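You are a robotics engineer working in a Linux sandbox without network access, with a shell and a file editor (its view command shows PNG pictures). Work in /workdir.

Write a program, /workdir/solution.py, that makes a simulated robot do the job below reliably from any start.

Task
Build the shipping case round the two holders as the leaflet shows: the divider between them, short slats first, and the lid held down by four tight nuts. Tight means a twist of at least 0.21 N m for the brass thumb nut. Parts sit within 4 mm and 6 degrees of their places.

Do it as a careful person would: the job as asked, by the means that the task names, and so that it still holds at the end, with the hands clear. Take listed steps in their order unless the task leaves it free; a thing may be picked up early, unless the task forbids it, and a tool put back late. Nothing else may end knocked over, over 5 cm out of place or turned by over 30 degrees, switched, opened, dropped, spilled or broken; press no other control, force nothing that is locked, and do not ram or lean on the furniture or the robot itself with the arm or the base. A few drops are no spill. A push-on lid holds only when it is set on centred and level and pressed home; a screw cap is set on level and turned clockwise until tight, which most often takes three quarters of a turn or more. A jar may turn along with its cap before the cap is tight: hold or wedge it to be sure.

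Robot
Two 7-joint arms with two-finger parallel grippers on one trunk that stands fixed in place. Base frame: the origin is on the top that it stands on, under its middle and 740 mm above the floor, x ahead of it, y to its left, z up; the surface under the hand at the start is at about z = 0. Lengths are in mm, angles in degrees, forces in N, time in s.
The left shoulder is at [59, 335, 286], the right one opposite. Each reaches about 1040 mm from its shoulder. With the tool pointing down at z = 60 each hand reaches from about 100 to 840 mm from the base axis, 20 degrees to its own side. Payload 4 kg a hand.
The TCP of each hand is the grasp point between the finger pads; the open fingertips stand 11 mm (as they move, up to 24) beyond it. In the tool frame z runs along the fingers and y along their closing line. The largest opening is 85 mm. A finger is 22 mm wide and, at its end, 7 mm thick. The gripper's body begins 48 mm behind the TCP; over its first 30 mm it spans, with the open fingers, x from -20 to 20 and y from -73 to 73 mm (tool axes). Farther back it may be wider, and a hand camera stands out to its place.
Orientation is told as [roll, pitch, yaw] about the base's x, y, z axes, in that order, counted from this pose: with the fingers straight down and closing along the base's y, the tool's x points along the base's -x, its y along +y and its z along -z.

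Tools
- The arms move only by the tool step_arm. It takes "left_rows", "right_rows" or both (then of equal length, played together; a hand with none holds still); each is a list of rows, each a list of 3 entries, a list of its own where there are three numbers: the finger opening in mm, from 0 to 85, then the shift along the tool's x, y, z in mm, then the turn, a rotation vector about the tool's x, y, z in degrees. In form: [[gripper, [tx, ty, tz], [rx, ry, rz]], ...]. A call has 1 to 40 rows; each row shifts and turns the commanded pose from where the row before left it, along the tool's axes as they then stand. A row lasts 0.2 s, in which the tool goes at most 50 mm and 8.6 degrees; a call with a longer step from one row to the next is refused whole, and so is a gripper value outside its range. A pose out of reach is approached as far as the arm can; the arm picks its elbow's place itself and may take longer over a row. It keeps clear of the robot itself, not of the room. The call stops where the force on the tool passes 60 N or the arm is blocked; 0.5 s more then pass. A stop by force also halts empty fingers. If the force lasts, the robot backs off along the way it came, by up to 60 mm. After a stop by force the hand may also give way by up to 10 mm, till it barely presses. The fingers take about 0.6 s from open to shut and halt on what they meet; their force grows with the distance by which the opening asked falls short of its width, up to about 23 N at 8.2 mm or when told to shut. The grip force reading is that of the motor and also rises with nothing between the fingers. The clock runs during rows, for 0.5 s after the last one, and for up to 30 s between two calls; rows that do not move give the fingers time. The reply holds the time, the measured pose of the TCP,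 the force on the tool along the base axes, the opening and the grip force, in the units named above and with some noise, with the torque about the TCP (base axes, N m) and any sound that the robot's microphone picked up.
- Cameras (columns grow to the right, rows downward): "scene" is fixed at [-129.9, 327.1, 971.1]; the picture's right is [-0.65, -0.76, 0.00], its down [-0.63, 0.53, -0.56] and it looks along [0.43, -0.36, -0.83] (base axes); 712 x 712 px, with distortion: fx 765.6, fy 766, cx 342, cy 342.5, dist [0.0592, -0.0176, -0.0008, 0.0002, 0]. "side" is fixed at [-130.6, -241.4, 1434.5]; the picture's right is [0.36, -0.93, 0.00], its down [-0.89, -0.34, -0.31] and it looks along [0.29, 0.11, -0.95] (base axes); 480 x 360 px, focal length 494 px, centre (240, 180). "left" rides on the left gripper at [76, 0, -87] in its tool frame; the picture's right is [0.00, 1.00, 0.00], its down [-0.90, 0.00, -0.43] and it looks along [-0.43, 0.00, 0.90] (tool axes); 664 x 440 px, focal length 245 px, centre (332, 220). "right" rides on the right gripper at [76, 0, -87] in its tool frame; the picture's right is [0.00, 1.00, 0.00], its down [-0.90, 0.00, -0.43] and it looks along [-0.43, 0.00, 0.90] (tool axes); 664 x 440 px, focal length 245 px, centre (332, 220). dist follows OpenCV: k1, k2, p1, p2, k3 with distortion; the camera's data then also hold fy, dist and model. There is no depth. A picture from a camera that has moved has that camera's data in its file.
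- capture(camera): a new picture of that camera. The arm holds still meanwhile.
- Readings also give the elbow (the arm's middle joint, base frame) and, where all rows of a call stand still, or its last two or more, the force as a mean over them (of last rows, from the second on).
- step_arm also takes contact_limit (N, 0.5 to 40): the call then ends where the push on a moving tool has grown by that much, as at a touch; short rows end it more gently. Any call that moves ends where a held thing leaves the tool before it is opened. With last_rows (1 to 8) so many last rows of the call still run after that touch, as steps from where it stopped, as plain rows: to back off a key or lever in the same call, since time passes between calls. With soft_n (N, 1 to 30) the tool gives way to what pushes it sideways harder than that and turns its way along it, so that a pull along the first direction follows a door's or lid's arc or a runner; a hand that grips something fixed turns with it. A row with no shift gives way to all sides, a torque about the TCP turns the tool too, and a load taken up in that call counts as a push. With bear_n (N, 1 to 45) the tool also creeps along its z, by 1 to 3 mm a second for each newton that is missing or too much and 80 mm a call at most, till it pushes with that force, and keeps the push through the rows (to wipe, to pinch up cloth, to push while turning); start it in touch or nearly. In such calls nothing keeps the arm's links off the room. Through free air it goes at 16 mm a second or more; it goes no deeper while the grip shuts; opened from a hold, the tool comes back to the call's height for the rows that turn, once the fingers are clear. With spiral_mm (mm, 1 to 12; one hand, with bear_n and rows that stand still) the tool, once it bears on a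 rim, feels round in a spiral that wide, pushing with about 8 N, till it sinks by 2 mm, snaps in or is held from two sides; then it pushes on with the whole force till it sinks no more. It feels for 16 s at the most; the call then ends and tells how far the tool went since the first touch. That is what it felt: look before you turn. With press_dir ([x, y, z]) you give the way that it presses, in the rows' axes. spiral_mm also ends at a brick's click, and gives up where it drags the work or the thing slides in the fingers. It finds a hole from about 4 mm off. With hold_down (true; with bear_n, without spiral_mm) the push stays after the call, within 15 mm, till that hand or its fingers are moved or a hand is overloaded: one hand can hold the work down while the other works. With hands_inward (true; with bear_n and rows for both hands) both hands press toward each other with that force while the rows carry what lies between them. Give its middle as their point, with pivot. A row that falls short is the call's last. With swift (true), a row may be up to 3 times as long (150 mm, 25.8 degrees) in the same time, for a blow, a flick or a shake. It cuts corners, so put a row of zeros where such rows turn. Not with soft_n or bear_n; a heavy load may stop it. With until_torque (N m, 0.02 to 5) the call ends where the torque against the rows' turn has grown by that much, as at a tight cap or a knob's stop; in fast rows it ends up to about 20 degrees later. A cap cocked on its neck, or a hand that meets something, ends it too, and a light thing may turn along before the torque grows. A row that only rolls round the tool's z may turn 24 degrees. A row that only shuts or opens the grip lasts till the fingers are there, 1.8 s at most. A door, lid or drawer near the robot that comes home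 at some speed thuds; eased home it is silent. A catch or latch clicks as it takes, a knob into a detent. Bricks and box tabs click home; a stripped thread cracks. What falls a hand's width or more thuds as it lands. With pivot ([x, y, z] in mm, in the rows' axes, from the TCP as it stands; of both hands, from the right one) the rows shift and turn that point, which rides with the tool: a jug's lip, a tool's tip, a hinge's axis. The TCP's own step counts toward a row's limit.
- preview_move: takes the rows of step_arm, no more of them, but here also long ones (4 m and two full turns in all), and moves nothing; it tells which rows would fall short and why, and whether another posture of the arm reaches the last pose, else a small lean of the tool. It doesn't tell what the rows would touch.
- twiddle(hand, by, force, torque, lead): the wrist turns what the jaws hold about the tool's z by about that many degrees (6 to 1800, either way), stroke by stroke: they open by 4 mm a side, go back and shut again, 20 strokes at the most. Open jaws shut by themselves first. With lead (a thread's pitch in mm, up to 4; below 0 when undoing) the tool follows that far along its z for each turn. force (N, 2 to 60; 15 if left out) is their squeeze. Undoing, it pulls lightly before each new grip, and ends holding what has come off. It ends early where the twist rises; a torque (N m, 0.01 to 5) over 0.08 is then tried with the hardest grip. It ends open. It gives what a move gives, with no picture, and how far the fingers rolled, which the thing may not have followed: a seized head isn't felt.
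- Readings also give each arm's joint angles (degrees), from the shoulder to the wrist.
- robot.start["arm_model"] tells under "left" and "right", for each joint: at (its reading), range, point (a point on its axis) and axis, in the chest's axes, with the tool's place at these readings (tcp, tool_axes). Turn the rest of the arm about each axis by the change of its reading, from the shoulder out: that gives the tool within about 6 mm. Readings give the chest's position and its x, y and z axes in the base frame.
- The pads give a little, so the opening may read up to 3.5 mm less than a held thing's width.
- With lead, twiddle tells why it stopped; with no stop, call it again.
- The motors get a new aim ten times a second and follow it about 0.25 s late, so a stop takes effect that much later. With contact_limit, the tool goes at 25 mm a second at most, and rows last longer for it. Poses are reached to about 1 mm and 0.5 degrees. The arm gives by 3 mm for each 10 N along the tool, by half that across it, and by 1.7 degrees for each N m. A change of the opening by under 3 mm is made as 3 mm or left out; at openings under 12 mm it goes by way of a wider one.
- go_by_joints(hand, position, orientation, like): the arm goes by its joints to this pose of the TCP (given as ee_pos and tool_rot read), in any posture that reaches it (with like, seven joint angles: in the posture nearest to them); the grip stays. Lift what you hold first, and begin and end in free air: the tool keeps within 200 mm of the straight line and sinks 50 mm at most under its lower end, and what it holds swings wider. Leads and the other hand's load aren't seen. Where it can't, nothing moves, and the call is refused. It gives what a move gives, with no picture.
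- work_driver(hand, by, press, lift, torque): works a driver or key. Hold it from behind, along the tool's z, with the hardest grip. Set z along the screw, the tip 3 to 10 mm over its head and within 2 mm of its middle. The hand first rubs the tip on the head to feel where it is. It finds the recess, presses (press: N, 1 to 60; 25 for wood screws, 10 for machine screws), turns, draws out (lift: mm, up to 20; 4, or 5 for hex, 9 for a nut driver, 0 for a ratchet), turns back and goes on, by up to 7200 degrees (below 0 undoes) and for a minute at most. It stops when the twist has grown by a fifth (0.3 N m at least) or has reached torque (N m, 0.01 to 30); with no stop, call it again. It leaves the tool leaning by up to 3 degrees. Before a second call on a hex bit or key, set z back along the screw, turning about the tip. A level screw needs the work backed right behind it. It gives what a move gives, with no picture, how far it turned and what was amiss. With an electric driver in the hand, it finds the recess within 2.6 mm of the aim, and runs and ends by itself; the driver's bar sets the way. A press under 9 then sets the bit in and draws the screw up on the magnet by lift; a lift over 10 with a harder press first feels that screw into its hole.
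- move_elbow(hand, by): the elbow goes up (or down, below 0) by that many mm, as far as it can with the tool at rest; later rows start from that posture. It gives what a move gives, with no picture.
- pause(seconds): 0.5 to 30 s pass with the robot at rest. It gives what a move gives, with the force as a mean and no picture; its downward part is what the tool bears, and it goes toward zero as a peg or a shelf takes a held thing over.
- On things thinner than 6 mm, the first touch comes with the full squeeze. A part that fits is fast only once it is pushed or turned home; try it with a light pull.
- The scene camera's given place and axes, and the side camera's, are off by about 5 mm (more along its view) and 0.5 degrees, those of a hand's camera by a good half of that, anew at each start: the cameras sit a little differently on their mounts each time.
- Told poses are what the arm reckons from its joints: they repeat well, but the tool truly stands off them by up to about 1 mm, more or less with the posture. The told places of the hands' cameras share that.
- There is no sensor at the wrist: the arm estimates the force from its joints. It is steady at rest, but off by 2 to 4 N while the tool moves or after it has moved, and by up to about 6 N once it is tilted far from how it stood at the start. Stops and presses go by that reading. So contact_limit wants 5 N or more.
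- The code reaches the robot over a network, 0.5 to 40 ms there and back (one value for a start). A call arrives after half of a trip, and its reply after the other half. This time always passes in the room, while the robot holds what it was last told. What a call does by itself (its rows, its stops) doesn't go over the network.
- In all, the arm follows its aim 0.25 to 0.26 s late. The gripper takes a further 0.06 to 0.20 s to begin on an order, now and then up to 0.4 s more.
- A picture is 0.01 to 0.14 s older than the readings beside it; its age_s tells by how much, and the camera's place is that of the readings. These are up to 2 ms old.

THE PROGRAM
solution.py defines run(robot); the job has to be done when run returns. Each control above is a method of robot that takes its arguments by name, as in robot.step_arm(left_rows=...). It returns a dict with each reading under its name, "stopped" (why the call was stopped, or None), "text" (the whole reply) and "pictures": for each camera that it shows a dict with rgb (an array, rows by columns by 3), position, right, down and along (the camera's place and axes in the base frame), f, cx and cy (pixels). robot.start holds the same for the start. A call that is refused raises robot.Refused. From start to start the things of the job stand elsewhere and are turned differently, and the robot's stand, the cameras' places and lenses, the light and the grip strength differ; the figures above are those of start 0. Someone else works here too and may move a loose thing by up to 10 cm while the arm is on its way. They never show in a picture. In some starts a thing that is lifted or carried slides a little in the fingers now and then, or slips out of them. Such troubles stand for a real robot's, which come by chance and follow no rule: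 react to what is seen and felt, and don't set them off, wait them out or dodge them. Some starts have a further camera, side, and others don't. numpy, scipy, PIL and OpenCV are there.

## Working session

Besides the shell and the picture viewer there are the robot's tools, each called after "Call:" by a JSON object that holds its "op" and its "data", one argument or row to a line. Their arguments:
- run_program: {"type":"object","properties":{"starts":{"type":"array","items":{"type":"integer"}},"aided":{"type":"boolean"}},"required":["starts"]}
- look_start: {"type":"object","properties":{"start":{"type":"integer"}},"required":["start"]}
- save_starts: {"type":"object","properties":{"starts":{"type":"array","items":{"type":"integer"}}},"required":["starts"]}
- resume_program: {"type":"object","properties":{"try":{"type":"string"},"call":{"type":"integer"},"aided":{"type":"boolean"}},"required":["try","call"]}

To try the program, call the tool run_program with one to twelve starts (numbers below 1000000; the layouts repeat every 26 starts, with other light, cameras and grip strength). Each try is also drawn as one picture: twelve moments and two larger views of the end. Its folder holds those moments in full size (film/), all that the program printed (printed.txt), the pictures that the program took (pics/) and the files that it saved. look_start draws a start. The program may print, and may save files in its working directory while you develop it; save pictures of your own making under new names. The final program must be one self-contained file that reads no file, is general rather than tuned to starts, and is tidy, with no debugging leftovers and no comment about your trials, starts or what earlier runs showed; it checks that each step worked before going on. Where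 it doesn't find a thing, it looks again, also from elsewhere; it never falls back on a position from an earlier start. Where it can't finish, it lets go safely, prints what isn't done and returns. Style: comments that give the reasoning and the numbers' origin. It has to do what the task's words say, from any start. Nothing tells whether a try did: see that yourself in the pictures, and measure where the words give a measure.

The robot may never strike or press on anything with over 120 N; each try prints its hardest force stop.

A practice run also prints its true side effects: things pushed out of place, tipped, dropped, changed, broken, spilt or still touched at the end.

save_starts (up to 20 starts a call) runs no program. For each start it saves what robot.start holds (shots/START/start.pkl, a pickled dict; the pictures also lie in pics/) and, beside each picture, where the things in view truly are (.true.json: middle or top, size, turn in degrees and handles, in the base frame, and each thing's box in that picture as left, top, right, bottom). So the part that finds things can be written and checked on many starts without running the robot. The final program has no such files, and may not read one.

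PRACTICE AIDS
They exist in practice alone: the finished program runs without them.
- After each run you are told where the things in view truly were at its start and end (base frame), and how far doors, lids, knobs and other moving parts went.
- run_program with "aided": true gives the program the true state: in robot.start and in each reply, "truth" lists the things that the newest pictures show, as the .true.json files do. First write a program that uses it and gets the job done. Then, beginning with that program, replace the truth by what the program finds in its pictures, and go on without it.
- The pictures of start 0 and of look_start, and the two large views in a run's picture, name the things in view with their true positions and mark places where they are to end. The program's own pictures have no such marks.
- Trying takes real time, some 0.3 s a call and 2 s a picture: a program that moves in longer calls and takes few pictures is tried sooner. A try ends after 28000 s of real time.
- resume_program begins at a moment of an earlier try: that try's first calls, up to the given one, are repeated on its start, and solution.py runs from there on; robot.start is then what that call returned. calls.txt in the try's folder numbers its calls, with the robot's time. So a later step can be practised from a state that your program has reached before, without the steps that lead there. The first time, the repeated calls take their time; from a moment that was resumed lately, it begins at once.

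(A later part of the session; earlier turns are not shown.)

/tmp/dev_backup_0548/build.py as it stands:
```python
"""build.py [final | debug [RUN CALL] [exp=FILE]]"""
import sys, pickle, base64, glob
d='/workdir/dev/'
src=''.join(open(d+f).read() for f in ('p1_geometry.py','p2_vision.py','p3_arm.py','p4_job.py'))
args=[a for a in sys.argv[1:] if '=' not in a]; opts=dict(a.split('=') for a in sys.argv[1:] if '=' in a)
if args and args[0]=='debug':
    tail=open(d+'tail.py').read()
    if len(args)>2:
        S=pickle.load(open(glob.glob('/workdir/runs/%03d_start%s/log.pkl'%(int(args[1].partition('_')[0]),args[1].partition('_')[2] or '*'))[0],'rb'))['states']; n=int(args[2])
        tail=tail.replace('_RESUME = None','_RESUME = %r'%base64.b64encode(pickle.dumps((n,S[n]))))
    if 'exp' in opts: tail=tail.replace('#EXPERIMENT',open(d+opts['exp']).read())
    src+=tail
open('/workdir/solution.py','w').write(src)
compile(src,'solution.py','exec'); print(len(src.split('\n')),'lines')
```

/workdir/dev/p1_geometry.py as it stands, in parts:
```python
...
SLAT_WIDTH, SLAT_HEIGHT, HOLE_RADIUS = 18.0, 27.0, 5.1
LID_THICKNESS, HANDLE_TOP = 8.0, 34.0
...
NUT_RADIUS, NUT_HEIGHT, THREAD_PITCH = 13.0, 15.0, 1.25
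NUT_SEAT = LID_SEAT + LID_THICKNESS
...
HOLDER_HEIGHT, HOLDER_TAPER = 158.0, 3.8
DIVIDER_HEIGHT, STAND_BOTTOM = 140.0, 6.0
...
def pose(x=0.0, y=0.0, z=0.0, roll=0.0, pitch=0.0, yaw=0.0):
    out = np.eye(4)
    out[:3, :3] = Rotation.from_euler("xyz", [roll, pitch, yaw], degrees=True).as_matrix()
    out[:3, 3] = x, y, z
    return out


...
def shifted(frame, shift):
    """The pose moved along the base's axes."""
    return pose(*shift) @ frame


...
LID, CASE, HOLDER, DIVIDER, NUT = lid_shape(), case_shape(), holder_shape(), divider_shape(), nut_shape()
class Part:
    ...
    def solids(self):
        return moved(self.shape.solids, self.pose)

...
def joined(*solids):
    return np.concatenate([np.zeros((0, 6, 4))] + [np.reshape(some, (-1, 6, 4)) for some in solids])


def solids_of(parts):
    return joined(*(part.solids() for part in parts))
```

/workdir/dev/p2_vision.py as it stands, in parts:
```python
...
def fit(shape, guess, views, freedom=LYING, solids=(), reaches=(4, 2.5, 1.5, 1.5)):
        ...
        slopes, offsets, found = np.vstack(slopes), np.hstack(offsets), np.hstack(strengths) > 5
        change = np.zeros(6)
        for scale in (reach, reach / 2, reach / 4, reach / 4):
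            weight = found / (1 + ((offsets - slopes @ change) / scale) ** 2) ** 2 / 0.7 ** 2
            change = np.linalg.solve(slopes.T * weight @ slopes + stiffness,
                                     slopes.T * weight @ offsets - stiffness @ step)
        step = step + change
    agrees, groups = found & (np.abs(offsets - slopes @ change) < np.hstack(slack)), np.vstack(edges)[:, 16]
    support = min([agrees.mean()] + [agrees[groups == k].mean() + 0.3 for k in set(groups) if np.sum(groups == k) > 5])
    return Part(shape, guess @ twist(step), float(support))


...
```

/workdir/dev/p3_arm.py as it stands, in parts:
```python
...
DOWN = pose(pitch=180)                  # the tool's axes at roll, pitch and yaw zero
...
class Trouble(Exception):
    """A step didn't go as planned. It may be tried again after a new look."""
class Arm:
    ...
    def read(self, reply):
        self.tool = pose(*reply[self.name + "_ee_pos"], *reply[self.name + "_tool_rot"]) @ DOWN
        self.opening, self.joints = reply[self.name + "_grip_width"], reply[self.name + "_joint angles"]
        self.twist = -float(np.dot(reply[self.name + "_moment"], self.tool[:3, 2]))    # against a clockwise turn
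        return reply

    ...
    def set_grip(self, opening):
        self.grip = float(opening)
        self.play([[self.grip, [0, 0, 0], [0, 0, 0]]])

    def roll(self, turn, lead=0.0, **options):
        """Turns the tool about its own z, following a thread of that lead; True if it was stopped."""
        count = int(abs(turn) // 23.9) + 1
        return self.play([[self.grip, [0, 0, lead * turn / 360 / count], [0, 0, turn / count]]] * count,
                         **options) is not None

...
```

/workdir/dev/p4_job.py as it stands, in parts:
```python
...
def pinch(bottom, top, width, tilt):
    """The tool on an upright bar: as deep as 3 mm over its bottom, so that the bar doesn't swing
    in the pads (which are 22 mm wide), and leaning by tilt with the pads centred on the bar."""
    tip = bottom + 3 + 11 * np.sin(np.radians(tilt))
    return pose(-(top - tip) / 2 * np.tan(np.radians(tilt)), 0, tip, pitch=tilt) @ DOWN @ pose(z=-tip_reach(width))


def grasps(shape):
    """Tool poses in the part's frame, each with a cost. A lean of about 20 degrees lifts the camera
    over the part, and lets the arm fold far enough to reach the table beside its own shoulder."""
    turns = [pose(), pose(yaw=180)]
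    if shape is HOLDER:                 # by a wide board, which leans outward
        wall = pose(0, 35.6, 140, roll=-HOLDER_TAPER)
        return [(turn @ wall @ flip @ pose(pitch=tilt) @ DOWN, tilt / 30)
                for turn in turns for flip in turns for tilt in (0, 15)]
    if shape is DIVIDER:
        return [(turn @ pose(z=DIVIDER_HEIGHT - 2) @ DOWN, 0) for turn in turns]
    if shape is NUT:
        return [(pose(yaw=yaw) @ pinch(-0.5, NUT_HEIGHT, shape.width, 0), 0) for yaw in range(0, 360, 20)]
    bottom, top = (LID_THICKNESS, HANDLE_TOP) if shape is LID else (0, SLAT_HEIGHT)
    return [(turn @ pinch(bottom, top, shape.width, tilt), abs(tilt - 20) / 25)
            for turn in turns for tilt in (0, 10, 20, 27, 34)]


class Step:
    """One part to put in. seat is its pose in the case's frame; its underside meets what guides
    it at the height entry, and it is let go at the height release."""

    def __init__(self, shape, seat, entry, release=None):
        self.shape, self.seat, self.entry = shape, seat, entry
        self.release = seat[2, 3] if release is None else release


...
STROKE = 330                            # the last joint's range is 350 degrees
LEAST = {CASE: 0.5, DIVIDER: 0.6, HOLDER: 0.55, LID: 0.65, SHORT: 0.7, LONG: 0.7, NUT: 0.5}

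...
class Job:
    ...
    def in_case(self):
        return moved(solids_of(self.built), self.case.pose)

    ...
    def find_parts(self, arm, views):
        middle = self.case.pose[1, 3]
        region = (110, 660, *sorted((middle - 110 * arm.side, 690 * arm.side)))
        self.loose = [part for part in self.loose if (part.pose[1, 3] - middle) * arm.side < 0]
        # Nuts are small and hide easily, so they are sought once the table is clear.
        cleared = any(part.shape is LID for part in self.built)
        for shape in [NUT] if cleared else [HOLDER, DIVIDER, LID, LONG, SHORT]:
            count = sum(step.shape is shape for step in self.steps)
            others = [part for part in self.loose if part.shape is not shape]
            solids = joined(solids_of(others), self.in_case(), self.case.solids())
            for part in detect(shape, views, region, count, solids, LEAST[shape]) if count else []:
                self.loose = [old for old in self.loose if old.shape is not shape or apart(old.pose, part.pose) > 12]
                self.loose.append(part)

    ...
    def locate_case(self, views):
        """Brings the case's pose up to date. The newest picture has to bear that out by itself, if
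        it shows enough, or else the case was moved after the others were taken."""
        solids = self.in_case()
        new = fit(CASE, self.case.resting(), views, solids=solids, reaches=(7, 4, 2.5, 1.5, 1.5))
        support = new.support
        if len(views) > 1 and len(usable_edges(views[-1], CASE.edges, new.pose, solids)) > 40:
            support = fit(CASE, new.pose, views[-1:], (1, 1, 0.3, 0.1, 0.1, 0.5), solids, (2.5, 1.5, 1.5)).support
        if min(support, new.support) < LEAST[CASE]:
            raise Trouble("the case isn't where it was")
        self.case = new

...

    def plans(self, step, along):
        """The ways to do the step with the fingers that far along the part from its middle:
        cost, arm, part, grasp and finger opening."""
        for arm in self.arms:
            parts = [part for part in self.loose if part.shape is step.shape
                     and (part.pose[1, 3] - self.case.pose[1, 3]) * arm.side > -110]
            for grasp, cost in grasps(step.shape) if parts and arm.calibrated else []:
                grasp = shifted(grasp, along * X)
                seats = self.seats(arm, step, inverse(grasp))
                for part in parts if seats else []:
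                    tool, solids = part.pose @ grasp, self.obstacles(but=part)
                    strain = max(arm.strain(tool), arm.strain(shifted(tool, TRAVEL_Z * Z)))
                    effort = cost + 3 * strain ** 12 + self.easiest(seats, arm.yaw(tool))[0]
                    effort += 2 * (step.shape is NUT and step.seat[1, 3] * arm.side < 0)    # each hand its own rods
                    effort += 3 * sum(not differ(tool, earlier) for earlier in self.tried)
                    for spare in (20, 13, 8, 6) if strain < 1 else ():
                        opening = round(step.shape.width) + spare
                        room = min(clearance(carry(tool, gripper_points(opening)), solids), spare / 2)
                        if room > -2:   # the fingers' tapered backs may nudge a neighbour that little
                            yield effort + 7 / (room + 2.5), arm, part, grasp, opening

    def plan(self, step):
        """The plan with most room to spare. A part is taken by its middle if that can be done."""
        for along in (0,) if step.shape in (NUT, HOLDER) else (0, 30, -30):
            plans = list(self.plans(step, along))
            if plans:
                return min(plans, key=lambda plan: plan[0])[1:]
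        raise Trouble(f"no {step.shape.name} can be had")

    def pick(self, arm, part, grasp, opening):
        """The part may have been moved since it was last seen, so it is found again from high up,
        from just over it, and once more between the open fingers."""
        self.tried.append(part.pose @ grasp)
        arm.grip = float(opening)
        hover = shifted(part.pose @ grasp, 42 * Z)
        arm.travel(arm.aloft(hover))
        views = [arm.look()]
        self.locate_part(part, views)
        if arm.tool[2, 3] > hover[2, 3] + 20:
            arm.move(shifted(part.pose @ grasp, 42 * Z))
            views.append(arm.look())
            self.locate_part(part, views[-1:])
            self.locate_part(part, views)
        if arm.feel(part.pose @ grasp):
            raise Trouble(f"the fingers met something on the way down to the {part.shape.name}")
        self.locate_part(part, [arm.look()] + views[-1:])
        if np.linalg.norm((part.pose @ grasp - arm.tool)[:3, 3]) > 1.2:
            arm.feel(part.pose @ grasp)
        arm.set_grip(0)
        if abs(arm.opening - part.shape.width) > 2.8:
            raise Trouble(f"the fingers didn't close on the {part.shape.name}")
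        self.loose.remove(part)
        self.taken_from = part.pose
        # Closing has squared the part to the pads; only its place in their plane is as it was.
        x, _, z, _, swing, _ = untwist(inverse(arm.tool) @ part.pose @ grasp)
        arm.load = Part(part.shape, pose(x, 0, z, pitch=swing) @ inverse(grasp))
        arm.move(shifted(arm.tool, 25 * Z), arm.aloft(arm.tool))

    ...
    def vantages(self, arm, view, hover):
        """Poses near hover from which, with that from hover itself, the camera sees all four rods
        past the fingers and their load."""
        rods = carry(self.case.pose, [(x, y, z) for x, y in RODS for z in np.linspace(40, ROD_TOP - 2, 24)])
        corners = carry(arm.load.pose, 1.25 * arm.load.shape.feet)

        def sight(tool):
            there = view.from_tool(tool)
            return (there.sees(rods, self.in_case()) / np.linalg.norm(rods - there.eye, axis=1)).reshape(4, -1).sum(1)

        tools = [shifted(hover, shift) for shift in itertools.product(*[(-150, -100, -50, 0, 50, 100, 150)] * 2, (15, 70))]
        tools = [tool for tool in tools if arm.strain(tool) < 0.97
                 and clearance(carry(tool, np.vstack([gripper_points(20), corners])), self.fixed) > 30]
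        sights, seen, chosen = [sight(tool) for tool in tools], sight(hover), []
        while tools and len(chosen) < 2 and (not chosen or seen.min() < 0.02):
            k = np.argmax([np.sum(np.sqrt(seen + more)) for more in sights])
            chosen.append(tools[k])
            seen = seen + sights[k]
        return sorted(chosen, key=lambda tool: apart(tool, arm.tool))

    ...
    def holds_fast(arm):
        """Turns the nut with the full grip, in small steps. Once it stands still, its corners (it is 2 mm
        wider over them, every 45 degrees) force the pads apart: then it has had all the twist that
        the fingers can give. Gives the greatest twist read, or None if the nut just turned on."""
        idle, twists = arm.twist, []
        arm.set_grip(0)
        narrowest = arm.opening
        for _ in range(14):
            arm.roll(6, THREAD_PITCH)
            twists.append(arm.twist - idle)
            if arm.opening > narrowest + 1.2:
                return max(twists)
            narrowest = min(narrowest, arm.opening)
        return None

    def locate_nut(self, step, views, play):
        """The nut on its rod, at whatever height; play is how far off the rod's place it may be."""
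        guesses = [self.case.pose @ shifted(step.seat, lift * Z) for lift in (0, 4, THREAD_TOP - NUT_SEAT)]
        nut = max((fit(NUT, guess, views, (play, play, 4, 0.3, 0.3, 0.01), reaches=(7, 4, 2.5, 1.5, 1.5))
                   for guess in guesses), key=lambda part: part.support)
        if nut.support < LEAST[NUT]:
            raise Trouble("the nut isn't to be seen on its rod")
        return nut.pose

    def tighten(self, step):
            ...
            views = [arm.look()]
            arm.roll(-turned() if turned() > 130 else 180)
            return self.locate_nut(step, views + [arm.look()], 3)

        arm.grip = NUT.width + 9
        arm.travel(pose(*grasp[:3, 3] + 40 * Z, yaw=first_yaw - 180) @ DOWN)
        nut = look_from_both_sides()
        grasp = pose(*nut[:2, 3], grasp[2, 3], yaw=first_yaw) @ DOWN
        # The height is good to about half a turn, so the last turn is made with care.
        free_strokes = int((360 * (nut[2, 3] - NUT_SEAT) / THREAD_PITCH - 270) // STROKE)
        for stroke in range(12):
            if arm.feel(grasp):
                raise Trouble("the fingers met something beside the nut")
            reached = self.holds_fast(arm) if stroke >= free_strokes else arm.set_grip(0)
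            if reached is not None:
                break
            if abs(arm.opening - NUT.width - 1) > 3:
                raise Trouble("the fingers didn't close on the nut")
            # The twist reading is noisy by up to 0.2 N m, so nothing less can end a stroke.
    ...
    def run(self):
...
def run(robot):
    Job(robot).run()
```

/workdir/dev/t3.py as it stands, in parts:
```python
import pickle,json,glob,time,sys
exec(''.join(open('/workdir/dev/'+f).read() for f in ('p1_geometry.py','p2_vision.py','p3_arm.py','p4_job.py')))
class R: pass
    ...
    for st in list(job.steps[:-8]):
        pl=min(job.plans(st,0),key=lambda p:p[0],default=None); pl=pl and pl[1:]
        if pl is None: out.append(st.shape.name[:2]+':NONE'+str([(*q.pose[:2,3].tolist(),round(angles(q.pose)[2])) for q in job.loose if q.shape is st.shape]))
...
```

```bash
cd /workdir && cat > dev/ed.py <<'E'
class Ed:
    def __init__(s,p): s.p='/workdir/dev/'+p; s.s=open(s.p).read()
    def sub(s,a,b):
        assert s.s.count(a)==1,(s.s.count(a),a); s.s=s.s.replace(a,b); return s
    def between(s,a,b,new):
        i=s.s.index(a); j=s.s.index(b,i) if b else len(s.s); s.s=s.s[:i]+new+s.s[j:]; return s
    def save(s): open(s.p,'w').write(s.s)
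E
python3 - <<'E'
exec(open('/workdir/dev/ed.py').read())
e=Ed('p2_vision.py')
e.sub('''    support = min([agrees.mean()] + [agrees[groups == k].mean() + 0.3 for k in set(groups) if np.sum(groups == k) > 5])
''','''    shown = [k for k in set(groups) if np.sum(groups == k) > np.sum(shape.edges[:, 16] == k) / 3]
    support = min([agrees.mean()] + [agrees[groups == k].mean() + 0.3 for k in shown])
''').save()
e=Ed('p4_job.py')
e.between('def grasps(shape):','class Step:','''def grasps(shape, awkward):
    """Tool poses in the part's frame, each with a cost. A lean of about 20 degrees lifts the camera
    over the part, and lets the arm fold far enough to reach the table beside its own shoulder.
    The awkward ones are for a part that can't be had by the others."""
    turns, offsets = [pose(), pose(yaw=180)], (-30, 30) if awkward else (0,)
    if shape is HOLDER:                 # by a wide board, which leans outward
        wall = pose(0, 35.6, 140, roll=-HOLDER_TAPER)
        return [(turn @ wall @ flip @ pose(pitch=tilt) @ DOWN, abs(tilt) / 30)
                for turn in turns for flip in turns for tilt in ((-15, 27) if awkward else (0, 15))]
    if shape is DIVIDER:
        return [(turn @ pose(z=DIVIDER_HEIGHT - 2, pitch=tilt) @ DOWN, 0)
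                for turn in turns for tilt in ((-18, 18) if awkward else (0,))]
    if shape is NUT:
        return [(pose(yaw=yaw) @ pinch(-0.5, NUT_HEIGHT, shape.width, tilt), tilt / 15)
                for yaw in range(0, 360, 20) for tilt in ((15, 28) if awkward else (0,))]
    bottom, top = (LID_THICKNESS, HANDLE_TOP) if shape is LID else (0, SLAT_HEIGHT)
    return [(turn @ pose(x=offset) @ pinch(bottom, top, shape.width, tilt), abs(tilt - 20) / 25)
            for turn in turns for offset in offsets for tilt in (0, 10, 20, 27, 34)]


''')
e.sub('''    def plans(self, step, along):
        """The ways to do the step with the fingers that far along the part from its middle:
        cost, arm, part, grasp and finger opening."""''','''    def plans(self, step, awkward):
        """The ways to do the step: cost, arm, part, grasp and finger opening."""''')
e.sub('''grasps(step.shape) if parts and arm.calibrated else []:
                grasp = shifted(grasp, along * X)
''','''grasps(step.shape, awkward) if parts and arm.calibrated else []:
''')
e.between('    def plan(self, step):','    def pick(','''    def plan(self, step):
        """The plan with most room to spare."""
        plans = list(self.plans(step, False))
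        if not plans or self.setbacks > 1:
            plans += self.plans(step, True)
        if not plans:
            raise Trouble(f"no {step.shape.name} can be had")
        return min(plans, key=lambda plan: plan[0])[1:]

''')
e.sub('''                    effort += 2 * (step.shape is NUT and step.seat[1, 3] * arm.side < 0)    # each hand its own rods
''','''                    effort += 2 * (step.shape is NUT and step.seat[1, 3] * arm.side < 0)    # each hand its own rods
''')
e.sub("solids = joined(solids_of(others), self.in_case(), self.case.solids())","solids = joined(solids_of(others), self.in_case(), self.case.solids(), self.fixed)")
e.sub("NUT: 0.5}","NUT: 0.6}")
e.sub("        if nut.support < LEAST[NUT]:","        if nut.support < LEAST[NUT] - 0.1:")
e.sub("        if min(support, new.support) < LEAST[CASE]:","        if min(support, new.support) < LEAST[CASE] - 0.1:")
e.sub('''            chosen.append(tools[k])
            seen = seen + sights[k]
''','''            chosen.append(tools.pop(k))
            seen = seen + sights.pop(k)
''')
e.between('''        idle, twists = arm.twist, []''','    def locate_nut','''        idle, twists = arm.twist, []
        arm.set_grip(0)
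        narrowest = arm.opening
        while len(twists) < 7 or (len(twists) < 25 and max(twists[-2:]) > 0.3):
            arm.roll(7, THREAD_PITCH)
            twists.append(arm.twist - idle)
            if arm.opening > narrowest + 1.2:
                return max(twists)
            narrowest = min(narrowest, arm.opening)
        return None

''')
e.sub('''        # The height is good to about half a turn, so the last turn is made with care.
        free_strokes = int((360 * (nut[2, 3] - NUT_SEAT) / THREAD_PITCH - 270) // STROKE)
''','''        # Until it is about down by its height in the pictures, or the twist rises, it is just spun.
        free_strokes = int(360 * (nut[2, 3] + 0.5 - NUT_SEAT) / THREAD_PITCH // STROKE)
''')
e.save()
E
cat > dev/nonuts.py <<'E'
def experiment(job):
    job.steps = [s for s in job.steps if s.shape]
    job.run()
E
sed -i 's/job.plans(st,0)/job.plans(st,False)/' dev/t3.py; python3 dev/build.py debug exp=nonuts.py; python3 dev/t3.py 9 | cut -c1-300
```

```text
1457 lines
9 y0 90.0 5s 
```

Call:
{"op": "run_program", "data": {
  "starts": [7,10,11,12,13,14,15,16]
}}

```text
start 7: the program ran to its end; ended at 809 s after 497 calls; force stops 0; side effects: none; picture: runs/020_start7/film.png
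truly, at the start (base frame, mm): case floor middle [405.0, -60.0, 99.0], turned -90.0 degrees; short slat middle [226.0, -231.0, 14.0], turned 0.0 degrees; short slat middle [199.0, -289.0, 14.0], turned -2.0 degrees; long slat middle [268.0, 132.0, 14.0], turned 3.0 degrees; long slat middle [300.0, 174.0, 14.0], turned 0.0 degrees; short slat middle [214.0, -345.0, 14.0], turned -2.0 degrees; short slat middle [241.0, -400.0, 14.0], turned 3.0 degrees; long slat middle [268.0, 227.0, 14.0], turned -3.0 degrees; long slat middle [288.0, 276.0, 14.0], turned 0.0 degrees; short slat middle [213.0, -447.0, 14.0], turned 6.0 degrees; short slat middle [262.0, -533.0, 14.0], turned -2.0 degrees; long slat middle [280.0, 328.0, 14.0], turned 1.0 degrees; long slat middle [237.0, 389.0, 14.0], turned 11.0 degrees; waxed holder middle [404.0, -270.0, 79.0], turned -102.0 degrees; waxed holder middle [516.0, -396.0, 79.0], turned -115.0 degrees; card divider middle [459.0, 204.0, 76.0], turned -94.0 degrees
truly, at the end (base frame, mm): case floor middle [405.0, -60.0, 99.0], turned -90.0 degrees; short slat middle [406.0, 42.0, 26.0], turned 180.0 degrees; short slat middle [405.0, 42.0, 80.0], turned 180.0 degrees; long slat middle [268.0, 132.0, 14.0], turned 3.0 degrees; long slat middle [300.0, 174.0, 14.0], turned 0.0 degrees; short slat middle [405.0, -163.0, 26.0], turned 1.0 degrees; short slat middle [230.0, -364.0, 9.0], turned -3.0 degrees; long slat middle [342.0, -61.0, 53.0], turned 90.0 degrees; long slat middle [466.0, -60.0, 53.0], turned 90.0 degrees; short slat middle [406.0, 43.0, 134.0], turned 180.0 degrees; short slat middle [406.0, -164.0, 80.0], turned 0.0 degrees; long slat middle [467.0, -59.0, 107.0], turned 90.0 degrees; long slat middle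 [342.0, -61.0, 107.0], turned 90.0 degrees; waxed holder middle [405.0, -14.0, 91.0], turned -90.0 degrees; waxed holder middle [404.0, -106.0, 91.0], turned -90.0 degrees; card divider middle [405.0, -60.0, 82.0], turned -180.0 degrees
Looking again: the short slat slipped out of the fingers.
Looking again: no short slat can be had.
Looking again: no short slat can be had.
Looking again: no short slat can be had.
Looking again: no short slat can be had.
Looking again: no short slat can be had.
Looking again: no short slat can be had.
Looking again: no short slat can be had.
Not done: short slat, long slat, long slat, lid, nut, nut, nut, nut.
end: real 1206 s, robot 809 s, 497 calls, 8 steps left

start 10: the program ran to its end; ended at 739 s after 444 calls; force stops 0; side effects: none; picture: runs/020_start10/film.png
truly, at the start (base frame, mm): case floor middle [405.0, -110.0, 99.0], turned -90.0 degrees; short slat middle [292.0, -272.0, 14.0], turned 0.0 degrees; short slat middle [256.0, -346.0, 14.0], turned 1.0 degrees; long slat middle [223.0, 65.0, 14.0], turned 1.0 degrees; long slat middle [257.0, 126.0, 14.0], turned 5.0 degrees; short slat middle [226.0, -394.0, 14.0], turned -3.0 degrees; short slat middle [210.0, -438.0, 14.0], turned 2.0 degrees; long slat middle [300.0, 173.0, 14.0], turned 0.0 degrees; long slat middle [262.0, 217.0, 14.0], turned 1.0 degrees; short slat middle [241.0, -497.0, 14.0], turned -4.0 degrees; short slat middle [221.0, -563.0, 14.0], turned -8.0 degrees; long slat middle [290.0, 270.0, 14.0], turned -6.0 degrees; long slat middle [249.0, 351.0, 14.0], turned -10.0 degrees; waxed holder middle [404.0, -351.0, 79.0], turned -103.0 degrees; waxed holder middle [434.0, -460.0, 79.0], turned -93.0 degrees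; card divider middle [433.0, 94.0, 76.0], turned -75.0 degrees
truly, at the end (base frame, mm): case floor middle [405.0, -110.0, 99.0], turned -90.0 degrees; short slat middle [384.0, -265.0, 14.0], turned 1.0 degrees; short slat middle [405.0, -6.0, 26.0], turned 0.0 degrees; long slat middle [466.0, -109.0, 53.0], turned 90.0 degrees; long slat middle [468.0, -109.0, 107.0], turned 90.0 degrees; short slat middle [404.0, -213.0, 26.0], turned 0.0 degrees; short slat middle [406.0, -212.0, 80.0], turned 0.0 degrees; long slat middle [300.0, 173.0, 14.0], turned 0.0 degrees; long slat middle [343.0, -109.0, 107.0], turned 90.0 degrees; short slat middle [406.0, -7.0, 134.0], turned 0.0 degrees; short slat middle [405.0, -7.0, 80.0], turned 0.0 degrees; long slat middle [343.0, -110.0, 53.0], turned 90.0 degrees; long slat middle [249.0, 351.0, 14.0], turned -10.0 degrees; waxed holder middle [406.0, -64.0, 91.0], turned -90.0 degrees; waxed holder middle [405.0, -156.0, 91.0], turned -90.0 degrees; card divider middle [404.0, -110.0, 82.0], turned 0.0 degrees
Looking again: the short slat isn't where it was.
Looking again: no short slat can be had.
Looking again: no short slat can be had.
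Looking again: no short slat can be had.
Looking again: no short slat can be had.
Looking again: no short slat can be had.
Looking again: no short slat can be had.
Looking again: no short slat can be had.
Not done: short slat, long slat, long slat, lid, nut, nut, nut, nut.
end: real 1140 s, robot 739 s, 444 calls, 8 steps left

start 11: the program ran to its end; ended at 673 s after 497 calls; force stops 0; side effects: none; picture: runs/020_start11/film.png
truly, at the start (base frame, mm): case floor middle [399.0, -103.0, 99.0], turned -91.0 degrees; short slat middle [212.0, -302.0, 14.0], turned 3.0 degrees; short slat middle [251.0, -352.0, 14.0], turned 4.0 degrees; long slat middle [284.0, 85.0, 14.0], turned 2.0 degrees; long slat middle [295.0, 130.0, 14.0], turned 2.0 degrees; short slat middle [252.0, -393.0, 14.0], turned 0.0 degrees; short slat middle [264.0, -455.0, 14.0], turned 2.0 degrees; long slat middle [272.0, 177.0, 14.0], turned 4.0 degrees; long slat middle [302.0, 227.0, 14.0], turned -2.0 degrees; short slat middle [268.0, -500.0, 14.0], turned -5.0 degrees; short slat middle [299.0, -542.0, 14.0], turned 0.0 degrees; long slat middle [275.0, 277.0, 14.0], turned 4.0 degrees; long slat middle [286.0, 349.0, 14.0], turned -12.0 degrees; waxed holder middle [407.0, -333.0, 79.0], turned -51.0 degrees; waxed holder middle [477.0, -472.0, 79.0], turned -94.0 degrees; card divider middle [449.0, 134.0, 76.0], turned -91.0 degrees
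truly, at the end (base frame, mm): case floor middle [399.0, -103.0, 99.0], turned -91.0 degrees; short slat middle [402.0, 1.0, 26.0], turned 179.0 degrees; short slat middle [397.0, -206.0, 26.0], turned -1.0 degrees; long slat middle [460.0, -104.0, 161.0], turned 89.0 degrees; long slat middle [336.0, -100.0, 107.0], turned 89.0 degrees; short slat middle [401.0, -1.0, 80.0], turned -1.0 degrees; short slat middle [402.0, 1.0, 134.0], turned 178.0 degrees; long slat middle [337.0, -100.0, 53.0], turned 89.0 degrees; long slat middle [462.0, -103.0, 107.0], turned 89.0 degrees; short slat middle [395.0, -206.0, 134.0], turned -1.0 degrees; short slat middle [396.0, -206.0, 80.0], turned -1.0 degrees; long slat middle [461.0, -103.0, 53.0], turned 88.0 degrees; long slat middle [337.0, -100.0, 161.0], turned 88.0 degrees; waxed holder middle [398.0, -149.0, 91.0], turned -91.0 degrees; waxed holder middle [399.0, -56.0, 91.0], turned -91.0 degrees; card divider middle [399.0, -103.0, 82.0], turned -1.0 degrees
The case is built and its four nuts are tight.
end: real 1129 s, robot 673 s, 497 calls, 0 steps left

start 12: the program ran to its end; ended at 685 s after 504 calls; force stops 0; side effects: none; picture: runs/020_start12/film.png
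truly, at the start (base frame, mm): case floor middle [401.0, 7.0, 99.0], turned -91.0 degrees; short slat middle [185.0, -190.0, 14.0], turned 9.0 degrees; short slat middle [229.0, -254.0, 14.0], turned 1.0 degrees; long slat middle [252.0, 177.0, 14.0], turned 4.0 degrees; long slat middle [300.0, 224.0, 14.0], turned 0.0 degrees; short slat middle [229.0, -295.0, 14.0], turned 5.0 degrees; short slat middle [236.0, -350.0, 14.0], turned -6.0 degrees; long slat middle [276.0, 275.0, 14.0], turned -1.0 degrees; long slat middle [298.0, 325.0, 14.0], turned -2.0 degrees; short slat middle [252.0, -391.0, 14.0], turned 0.0 degrees; short slat middle [281.0, -433.0, 14.0], turned 0.0 degrees; long slat middle [300.0, 371.0, 14.0], turned 0.0 degrees; long slat middle [399.0, 478.0, 14.0], turned 13.0 degrees; waxed holder middle [417.0, -217.0, 79.0], turned -107.0 degrees; waxed holder middle [407.0, -340.0, 79.0], turned -102.0 degrees; card divider middle [473.0, 238.0, 76.0], turned -91.0 degrees
truly, at the end (base frame, mm): case floor middle [401.0, 7.0, 99.0], turned -90.0 degrees; short slat middle [402.0, 110.0, 26.0], turned 179.0 degrees; short slat middle [400.0, -95.0, 26.0], turned 0.0 degrees; long slat middle [339.0, 8.0, 53.0], turned 90.0 degrees; long slat middle [463.0, 7.0, 107.0], turned 90.0 degrees; short slat middle [401.0, 109.0, 80.0], turned 180.0 degrees; short slat middle [400.0, -97.0, 80.0], turned -1.0 degrees; long slat middle [462.0, 8.0, 53.0], turned 89.0 degrees; long slat middle [464.0, 6.0, 161.0], turned 90.0 degrees; short slat middle [403.0, 110.0, 134.0], turned 179.0 degrees; short slat middle [401.0, -96.0, 134.0], turned -1.0 degrees; long slat middle [339.0, 9.0, 161.0], turned 89.0 degrees; long slat middle [340.0,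 9.0, 107.0], turned 89.0 degrees; waxed holder middle [401.0, 53.0, 91.0], turned -90.0 degrees; waxed holder middle [401.0, -40.0, 91.0], turned -90.0 degrees; card divider middle [402.0, 7.0, 82.0], turned 0.0 degrees
The case is built and its four nuts are tight.
end: real 1138 s, robot 685 s, 504 calls, 0 steps left

start 13: the program ran to its end; ended at 668 s after 496 calls; force stops 0; side effects: none; picture: runs/020_start13/film.png
truly, at the start (base frame, mm): case floor middle [405.0, -60.0, 99.0], turned -90.0 degrees; short slat middle [211.0, -230.0, 14.0], turned -15.0 degrees; short slat middle [248.0, -298.0, 14.0], turned -5.0 degrees; long slat middle [267.0, 118.0, 14.0], turned -2.0 degrees; long slat middle [286.0, 176.0, 14.0], turned 6.0 degrees; short slat middle [232.0, -343.0, 14.0], turned -2.0 degrees; short slat middle [199.0, -400.0, 14.0], turned 3.0 degrees; long slat middle [300.0, 223.0, 14.0], turned 0.0 degrees; long slat middle [297.0, 271.0, 14.0], turned -2.0 degrees; short slat middle [237.0, -449.0, 14.0], turned 1.0 degrees; short slat middle [237.0, -525.0, 14.0], turned 18.0 degrees; long slat middle [291.0, 332.0, 14.0], turned 0.0 degrees; long slat middle [270.0, 389.0, 14.0], turned -4.0 degrees; waxed holder middle [415.0, -250.0, 79.0], turned -74.0 degrees; waxed holder middle [498.0, -388.0, 79.0], turned -76.0 degrees; card divider middle [457.0, 127.0, 76.0], turned -79.0 degrees
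truly, at the end (base frame, mm): case floor middle [405.0, -60.0, 99.0], turned -90.0 degrees; short slat middle [404.0, 42.0, 80.0], turned 180.0 degrees; short slat middle [404.0, 43.0, 26.0], turned 180.0 degrees; long slat middle [467.0, -60.0, 53.0], turned 90.0 degrees; long slat middle [342.0, -60.0, 107.0], turned 90.0 degrees; short slat middle [404.0, -162.0, 26.0], turned 0.0 degrees; short slat middle [404.0, 42.0, 134.0], turned 180.0 degrees; long slat middle [466.0, -59.0, 161.0], turned 90.0 degrees; long slat middle [466.0, -60.0, 107.0], turned 90.0 degrees; short slat middle [404.0, -164.0, 80.0], turned 0.0 degrees; short slat middle [404.0, -164.0, 134.0], turned 180.0 degrees; long slat middle [342.0, -60.0, 53.0], turned 90.0 degrees; long slat middle [343.0, -59.0, 161.0], turned 90.0 degrees; waxed holder middle [403.0, -106.0, 91.0], turned -90.0 degrees; waxed holder middle [405.0, -14.0, 91.0], turned -90.0 degrees; card divider middle [404.0, -60.0, 82.0], turned 0.0 degrees
The case is built and its four nuts are tight.
end: real 1109 s, robot 668 s, 496 calls, 0 steps left

start 14: the program ran to its end; ended at 685 s after 494 calls; force stops 0; side effects: none; picture: runs/020_start14/film.png
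truly, at the start (base frame, mm): case floor middle [395.0, 85.0, 99.0], turned -90.0 degrees; short slat middle [252.0, -98.0, 14.0], turned -10.0 degrees; short slat middle [252.0, -144.0, 14.0], turned 0.0 degrees; long slat middle [300.0, 275.0, 14.0], turned 0.0 degrees; long slat middle [275.0, 326.0, 14.0], turned -6.0 degrees; short slat middle [312.0, -190.0, 14.0], turned 3.0 degrees; short slat middle [255.0, -246.0, 14.0], turned 7.0 degrees; long slat middle [300.0, 373.0, 14.0], turned 0.0 degrees; long slat middle [300.0, 422.0, 14.0], turned 0.0 degrees; short slat middle [213.0, -301.0, 14.0], turned 3.0 degrees; short slat middle [309.0, -398.0, 14.0], turned 26.0 degrees; long slat middle [213.0, 474.0, 14.0], turned 2.0 degrees; long slat middle [224.0, 548.0, 14.0], turned 13.0 degrees; waxed holder middle [417.0, -100.0, 79.0], turned -96.0 degrees; waxed holder middle [484.0, -247.0, 79.0], turned -85.0 degrees; card divider middle [460.0, 359.0, 76.0], turned -78.0 degrees
truly, at the end (base frame, mm): case floor middle [394.0, 85.0, 99.0], turned -90.0 degrees; short slat middle [395.0, 189.0, 80.0], turned 180.0 degrees; short slat middle [395.0, -17.0, 26.0], turned 1.0 degrees; long slat middle [456.0, 86.0, 53.0], turned 90.0 degrees; long slat middle [332.0, 84.0, 53.0], turned 90.0 degrees; short slat middle [395.0, -17.0, 80.0], turned 0.0 degrees; short slat middle [394.0, 189.0, 26.0], turned -180.0 degrees; long slat middle [457.0, 86.0, 107.0], turned 91.0 degrees; long slat middle [332.0, 85.0, 107.0], turned 90.0 degrees; short slat middle [394.0, 189.0, 134.0], turned -179.0 degrees; short slat middle [394.0, -17.0, 134.0], turned 0.0 degrees; long slat middle [456.0, 85.0, 161.0], turned 90.0 degrees; long slat middle [334.0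, 85.0, 161.0], turned -90.0 degrees; waxed holder middle [395.0, 133.0, 91.0], turned -89.0 degrees; card divider middle [394.0, 86.0, 82.0], turned 0.0 degrees; case lid middle [395.0, 86.0, 190.0], turned -90.0 degrees
The case is built and its four nuts are tight.
end: real 1117 s, robot 685 s, 494 calls, 0 steps left

start 15: the program ran to its end; ended at 675 s after 508 calls; force stops 0; side effects: none; picture: runs/020_start15/film.png
truly, at the start (base frame, mm): case floor middle [405.0, -110.0, 99.0], turned -90.0 degrees; short slat middle [248.0, -299.0, 14.0], turned 7.0 degrees; short slat middle [254.0, -348.0, 14.0], turned 1.0 degrees; long slat middle [286.0, 72.0, 14.0], turned -7.0 degrees; long slat middle [264.0, 125.0, 14.0], turned 2.0 degrees; short slat middle [227.0, -387.0, 14.0], turned 3.0 degrees; short slat middle [294.0, -447.0, 14.0], turned 6.0 degrees; long slat middle [224.0, 185.0, 14.0], turned -1.0 degrees; long slat middle [275.0, 231.0, 14.0], turned 0.0 degrees; short slat middle [257.0, -498.0, 14.0], turned 6.0 degrees; short slat middle [252.0, -577.0, 14.0], turned 6.0 degrees; long slat middle [302.0, 278.0, 14.0], turned -4.0 degrees; long slat middle [278.0, 338.0, 14.0], turned 2.0 degrees; waxed holder middle [422.0, -321.0, 79.0], turned -11.0 degrees; waxed holder middle [532.0, -449.0, 79.0], turned -80.0 degrees; card divider middle [508.0, 164.0, 76.0], turned -101.0 degrees
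truly, at the end (base frame, mm): case floor middle [406.0, -110.0, 99.0], turned -90.0 degrees; short slat middle [406.0, -7.0, 80.0], turned 0.0 degrees; short slat middle [406.0, -214.0, 26.0], turned 1.0 degrees; long slat middle [343.0, -111.0, 53.0], turned 90.0 degrees; long slat middle [469.0, -110.0, 53.0], turned 90.0 degrees; short slat middle [406.0, -214.0, 80.0], turned 0.0 degrees; short slat middle [405.0, -8.0, 134.0], turned -1.0 degrees; long slat middle [468.0, -111.0, 161.0], turned 90.0 degrees; long slat middle [344.0, -110.0, 107.0], turned 90.0 degrees; short slat middle [405.0, -213.0, 134.0], turned -1.0 degrees; short slat middle [406.0, -8.0, 26.0], turned 0.0 degrees; long slat middle [344.0, -111.0, 161.0], turned 90.0 degrees; long slat middle [469.0, -110.0, 107.0], turned 90.0 degrees; waxed holder middle [406.0, -156.0, 91.0], turned 90.0 degrees; waxed holder middle [406.0, -64.0, 91.0], turned -90.0 degrees; card divider middle [407.0, -110.0, 82.0], turned -180.0 degrees
Looking again: the short slat isn't where it was.
The case is built and its four nuts are tight.
end: real 1113 s, robot 675 s, 508 calls, 0 steps left

start 16: the program ran to its end; ended at 671 s after 507 calls; force stops 0; side effects: none; picture: runs/020_start16/film.png
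truly, at the start (base frame, mm): case floor middle [399.0, -111.0, 99.0], turned -92.0 degrees; short slat middle [207.0, -272.0, 14.0], turned -11.0 degrees; short slat middle [249.0, -342.0, 14.0], turned -7.0 degrees; long slat middle [282.0, 81.0, 14.0], turned 2.0 degrees; long slat middle [267.0, 124.0, 14.0], turned 0.0 degrees; short slat middle [181.0, -393.0, 14.0], turned 5.0 degrees; short slat middle [243.0, -446.0, 14.0], turned 4.0 degrees; long slat middle [205.0, 175.0, 14.0], turned 1.0 degrees; long slat middle [293.0, 235.0, 14.0], turned -1.0 degrees; short slat middle [226.0, -497.0, 14.0], turned 4.0 degrees; short slat middle [225.0, -567.0, 14.0], turned 24.0 degrees; long slat middle [300.0, 271.0, 14.0], turned 0.0 degrees; long slat middle [348.0, 375.0, 14.0], turned -3.0 degrees; waxed holder middle [423.0, -331.0, 79.0], turned -96.0 degrees; waxed holder middle [439.0, -465.0, 79.0], turned -90.0 degrees; card divider middle [445.0, 162.0, 76.0], turned -56.0 degrees
truly, at the end (base frame, mm): case floor middle [399.0, -112.0, 99.0], turned -92.0 degrees; short slat middle [402.0, -9.0, 80.0], turned 178.0 degrees; short slat middle [397.0, -214.0, 26.0], turned -2.0 degrees; long slat middle [461.0, -113.0, 107.0], turned 88.0 degrees; long slat middle [337.0, -110.0, 53.0], turned 88.0 degrees; short slat middle [402.0, -9.0, 134.0], turned 179.0 degrees; short slat middle [396.0, -215.0, 80.0], turned -2.0 degrees; long slat middle [462.0, -113.0, 53.0], turned 88.0 degrees; long slat middle [461.0, -114.0, 161.0], turned 88.0 degrees; short slat middle [396.0, -215.0, 134.0], turned -2.0 degrees; short slat middle [402.0, -8.0, 26.0], turned -2.0 degrees; long slat middle [337.0, -110.0, 161.0], turned 88.0 degrees; long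 slat middle [336.0, -109.0, 107.0], turned 88.0 degrees; waxed holder middle [401.0, -66.0, 91.0], turned -92.0 degrees; waxed holder middle [399.0, -159.0, 91.0], turned -92.0 degrees; card divider middle [400.0, -112.0, 82.0], turned -2.0 degrees
The case is built and its four nuts are tight.
end: real 1123 s, robot 671 s, 507 calls, 0 steps left
```

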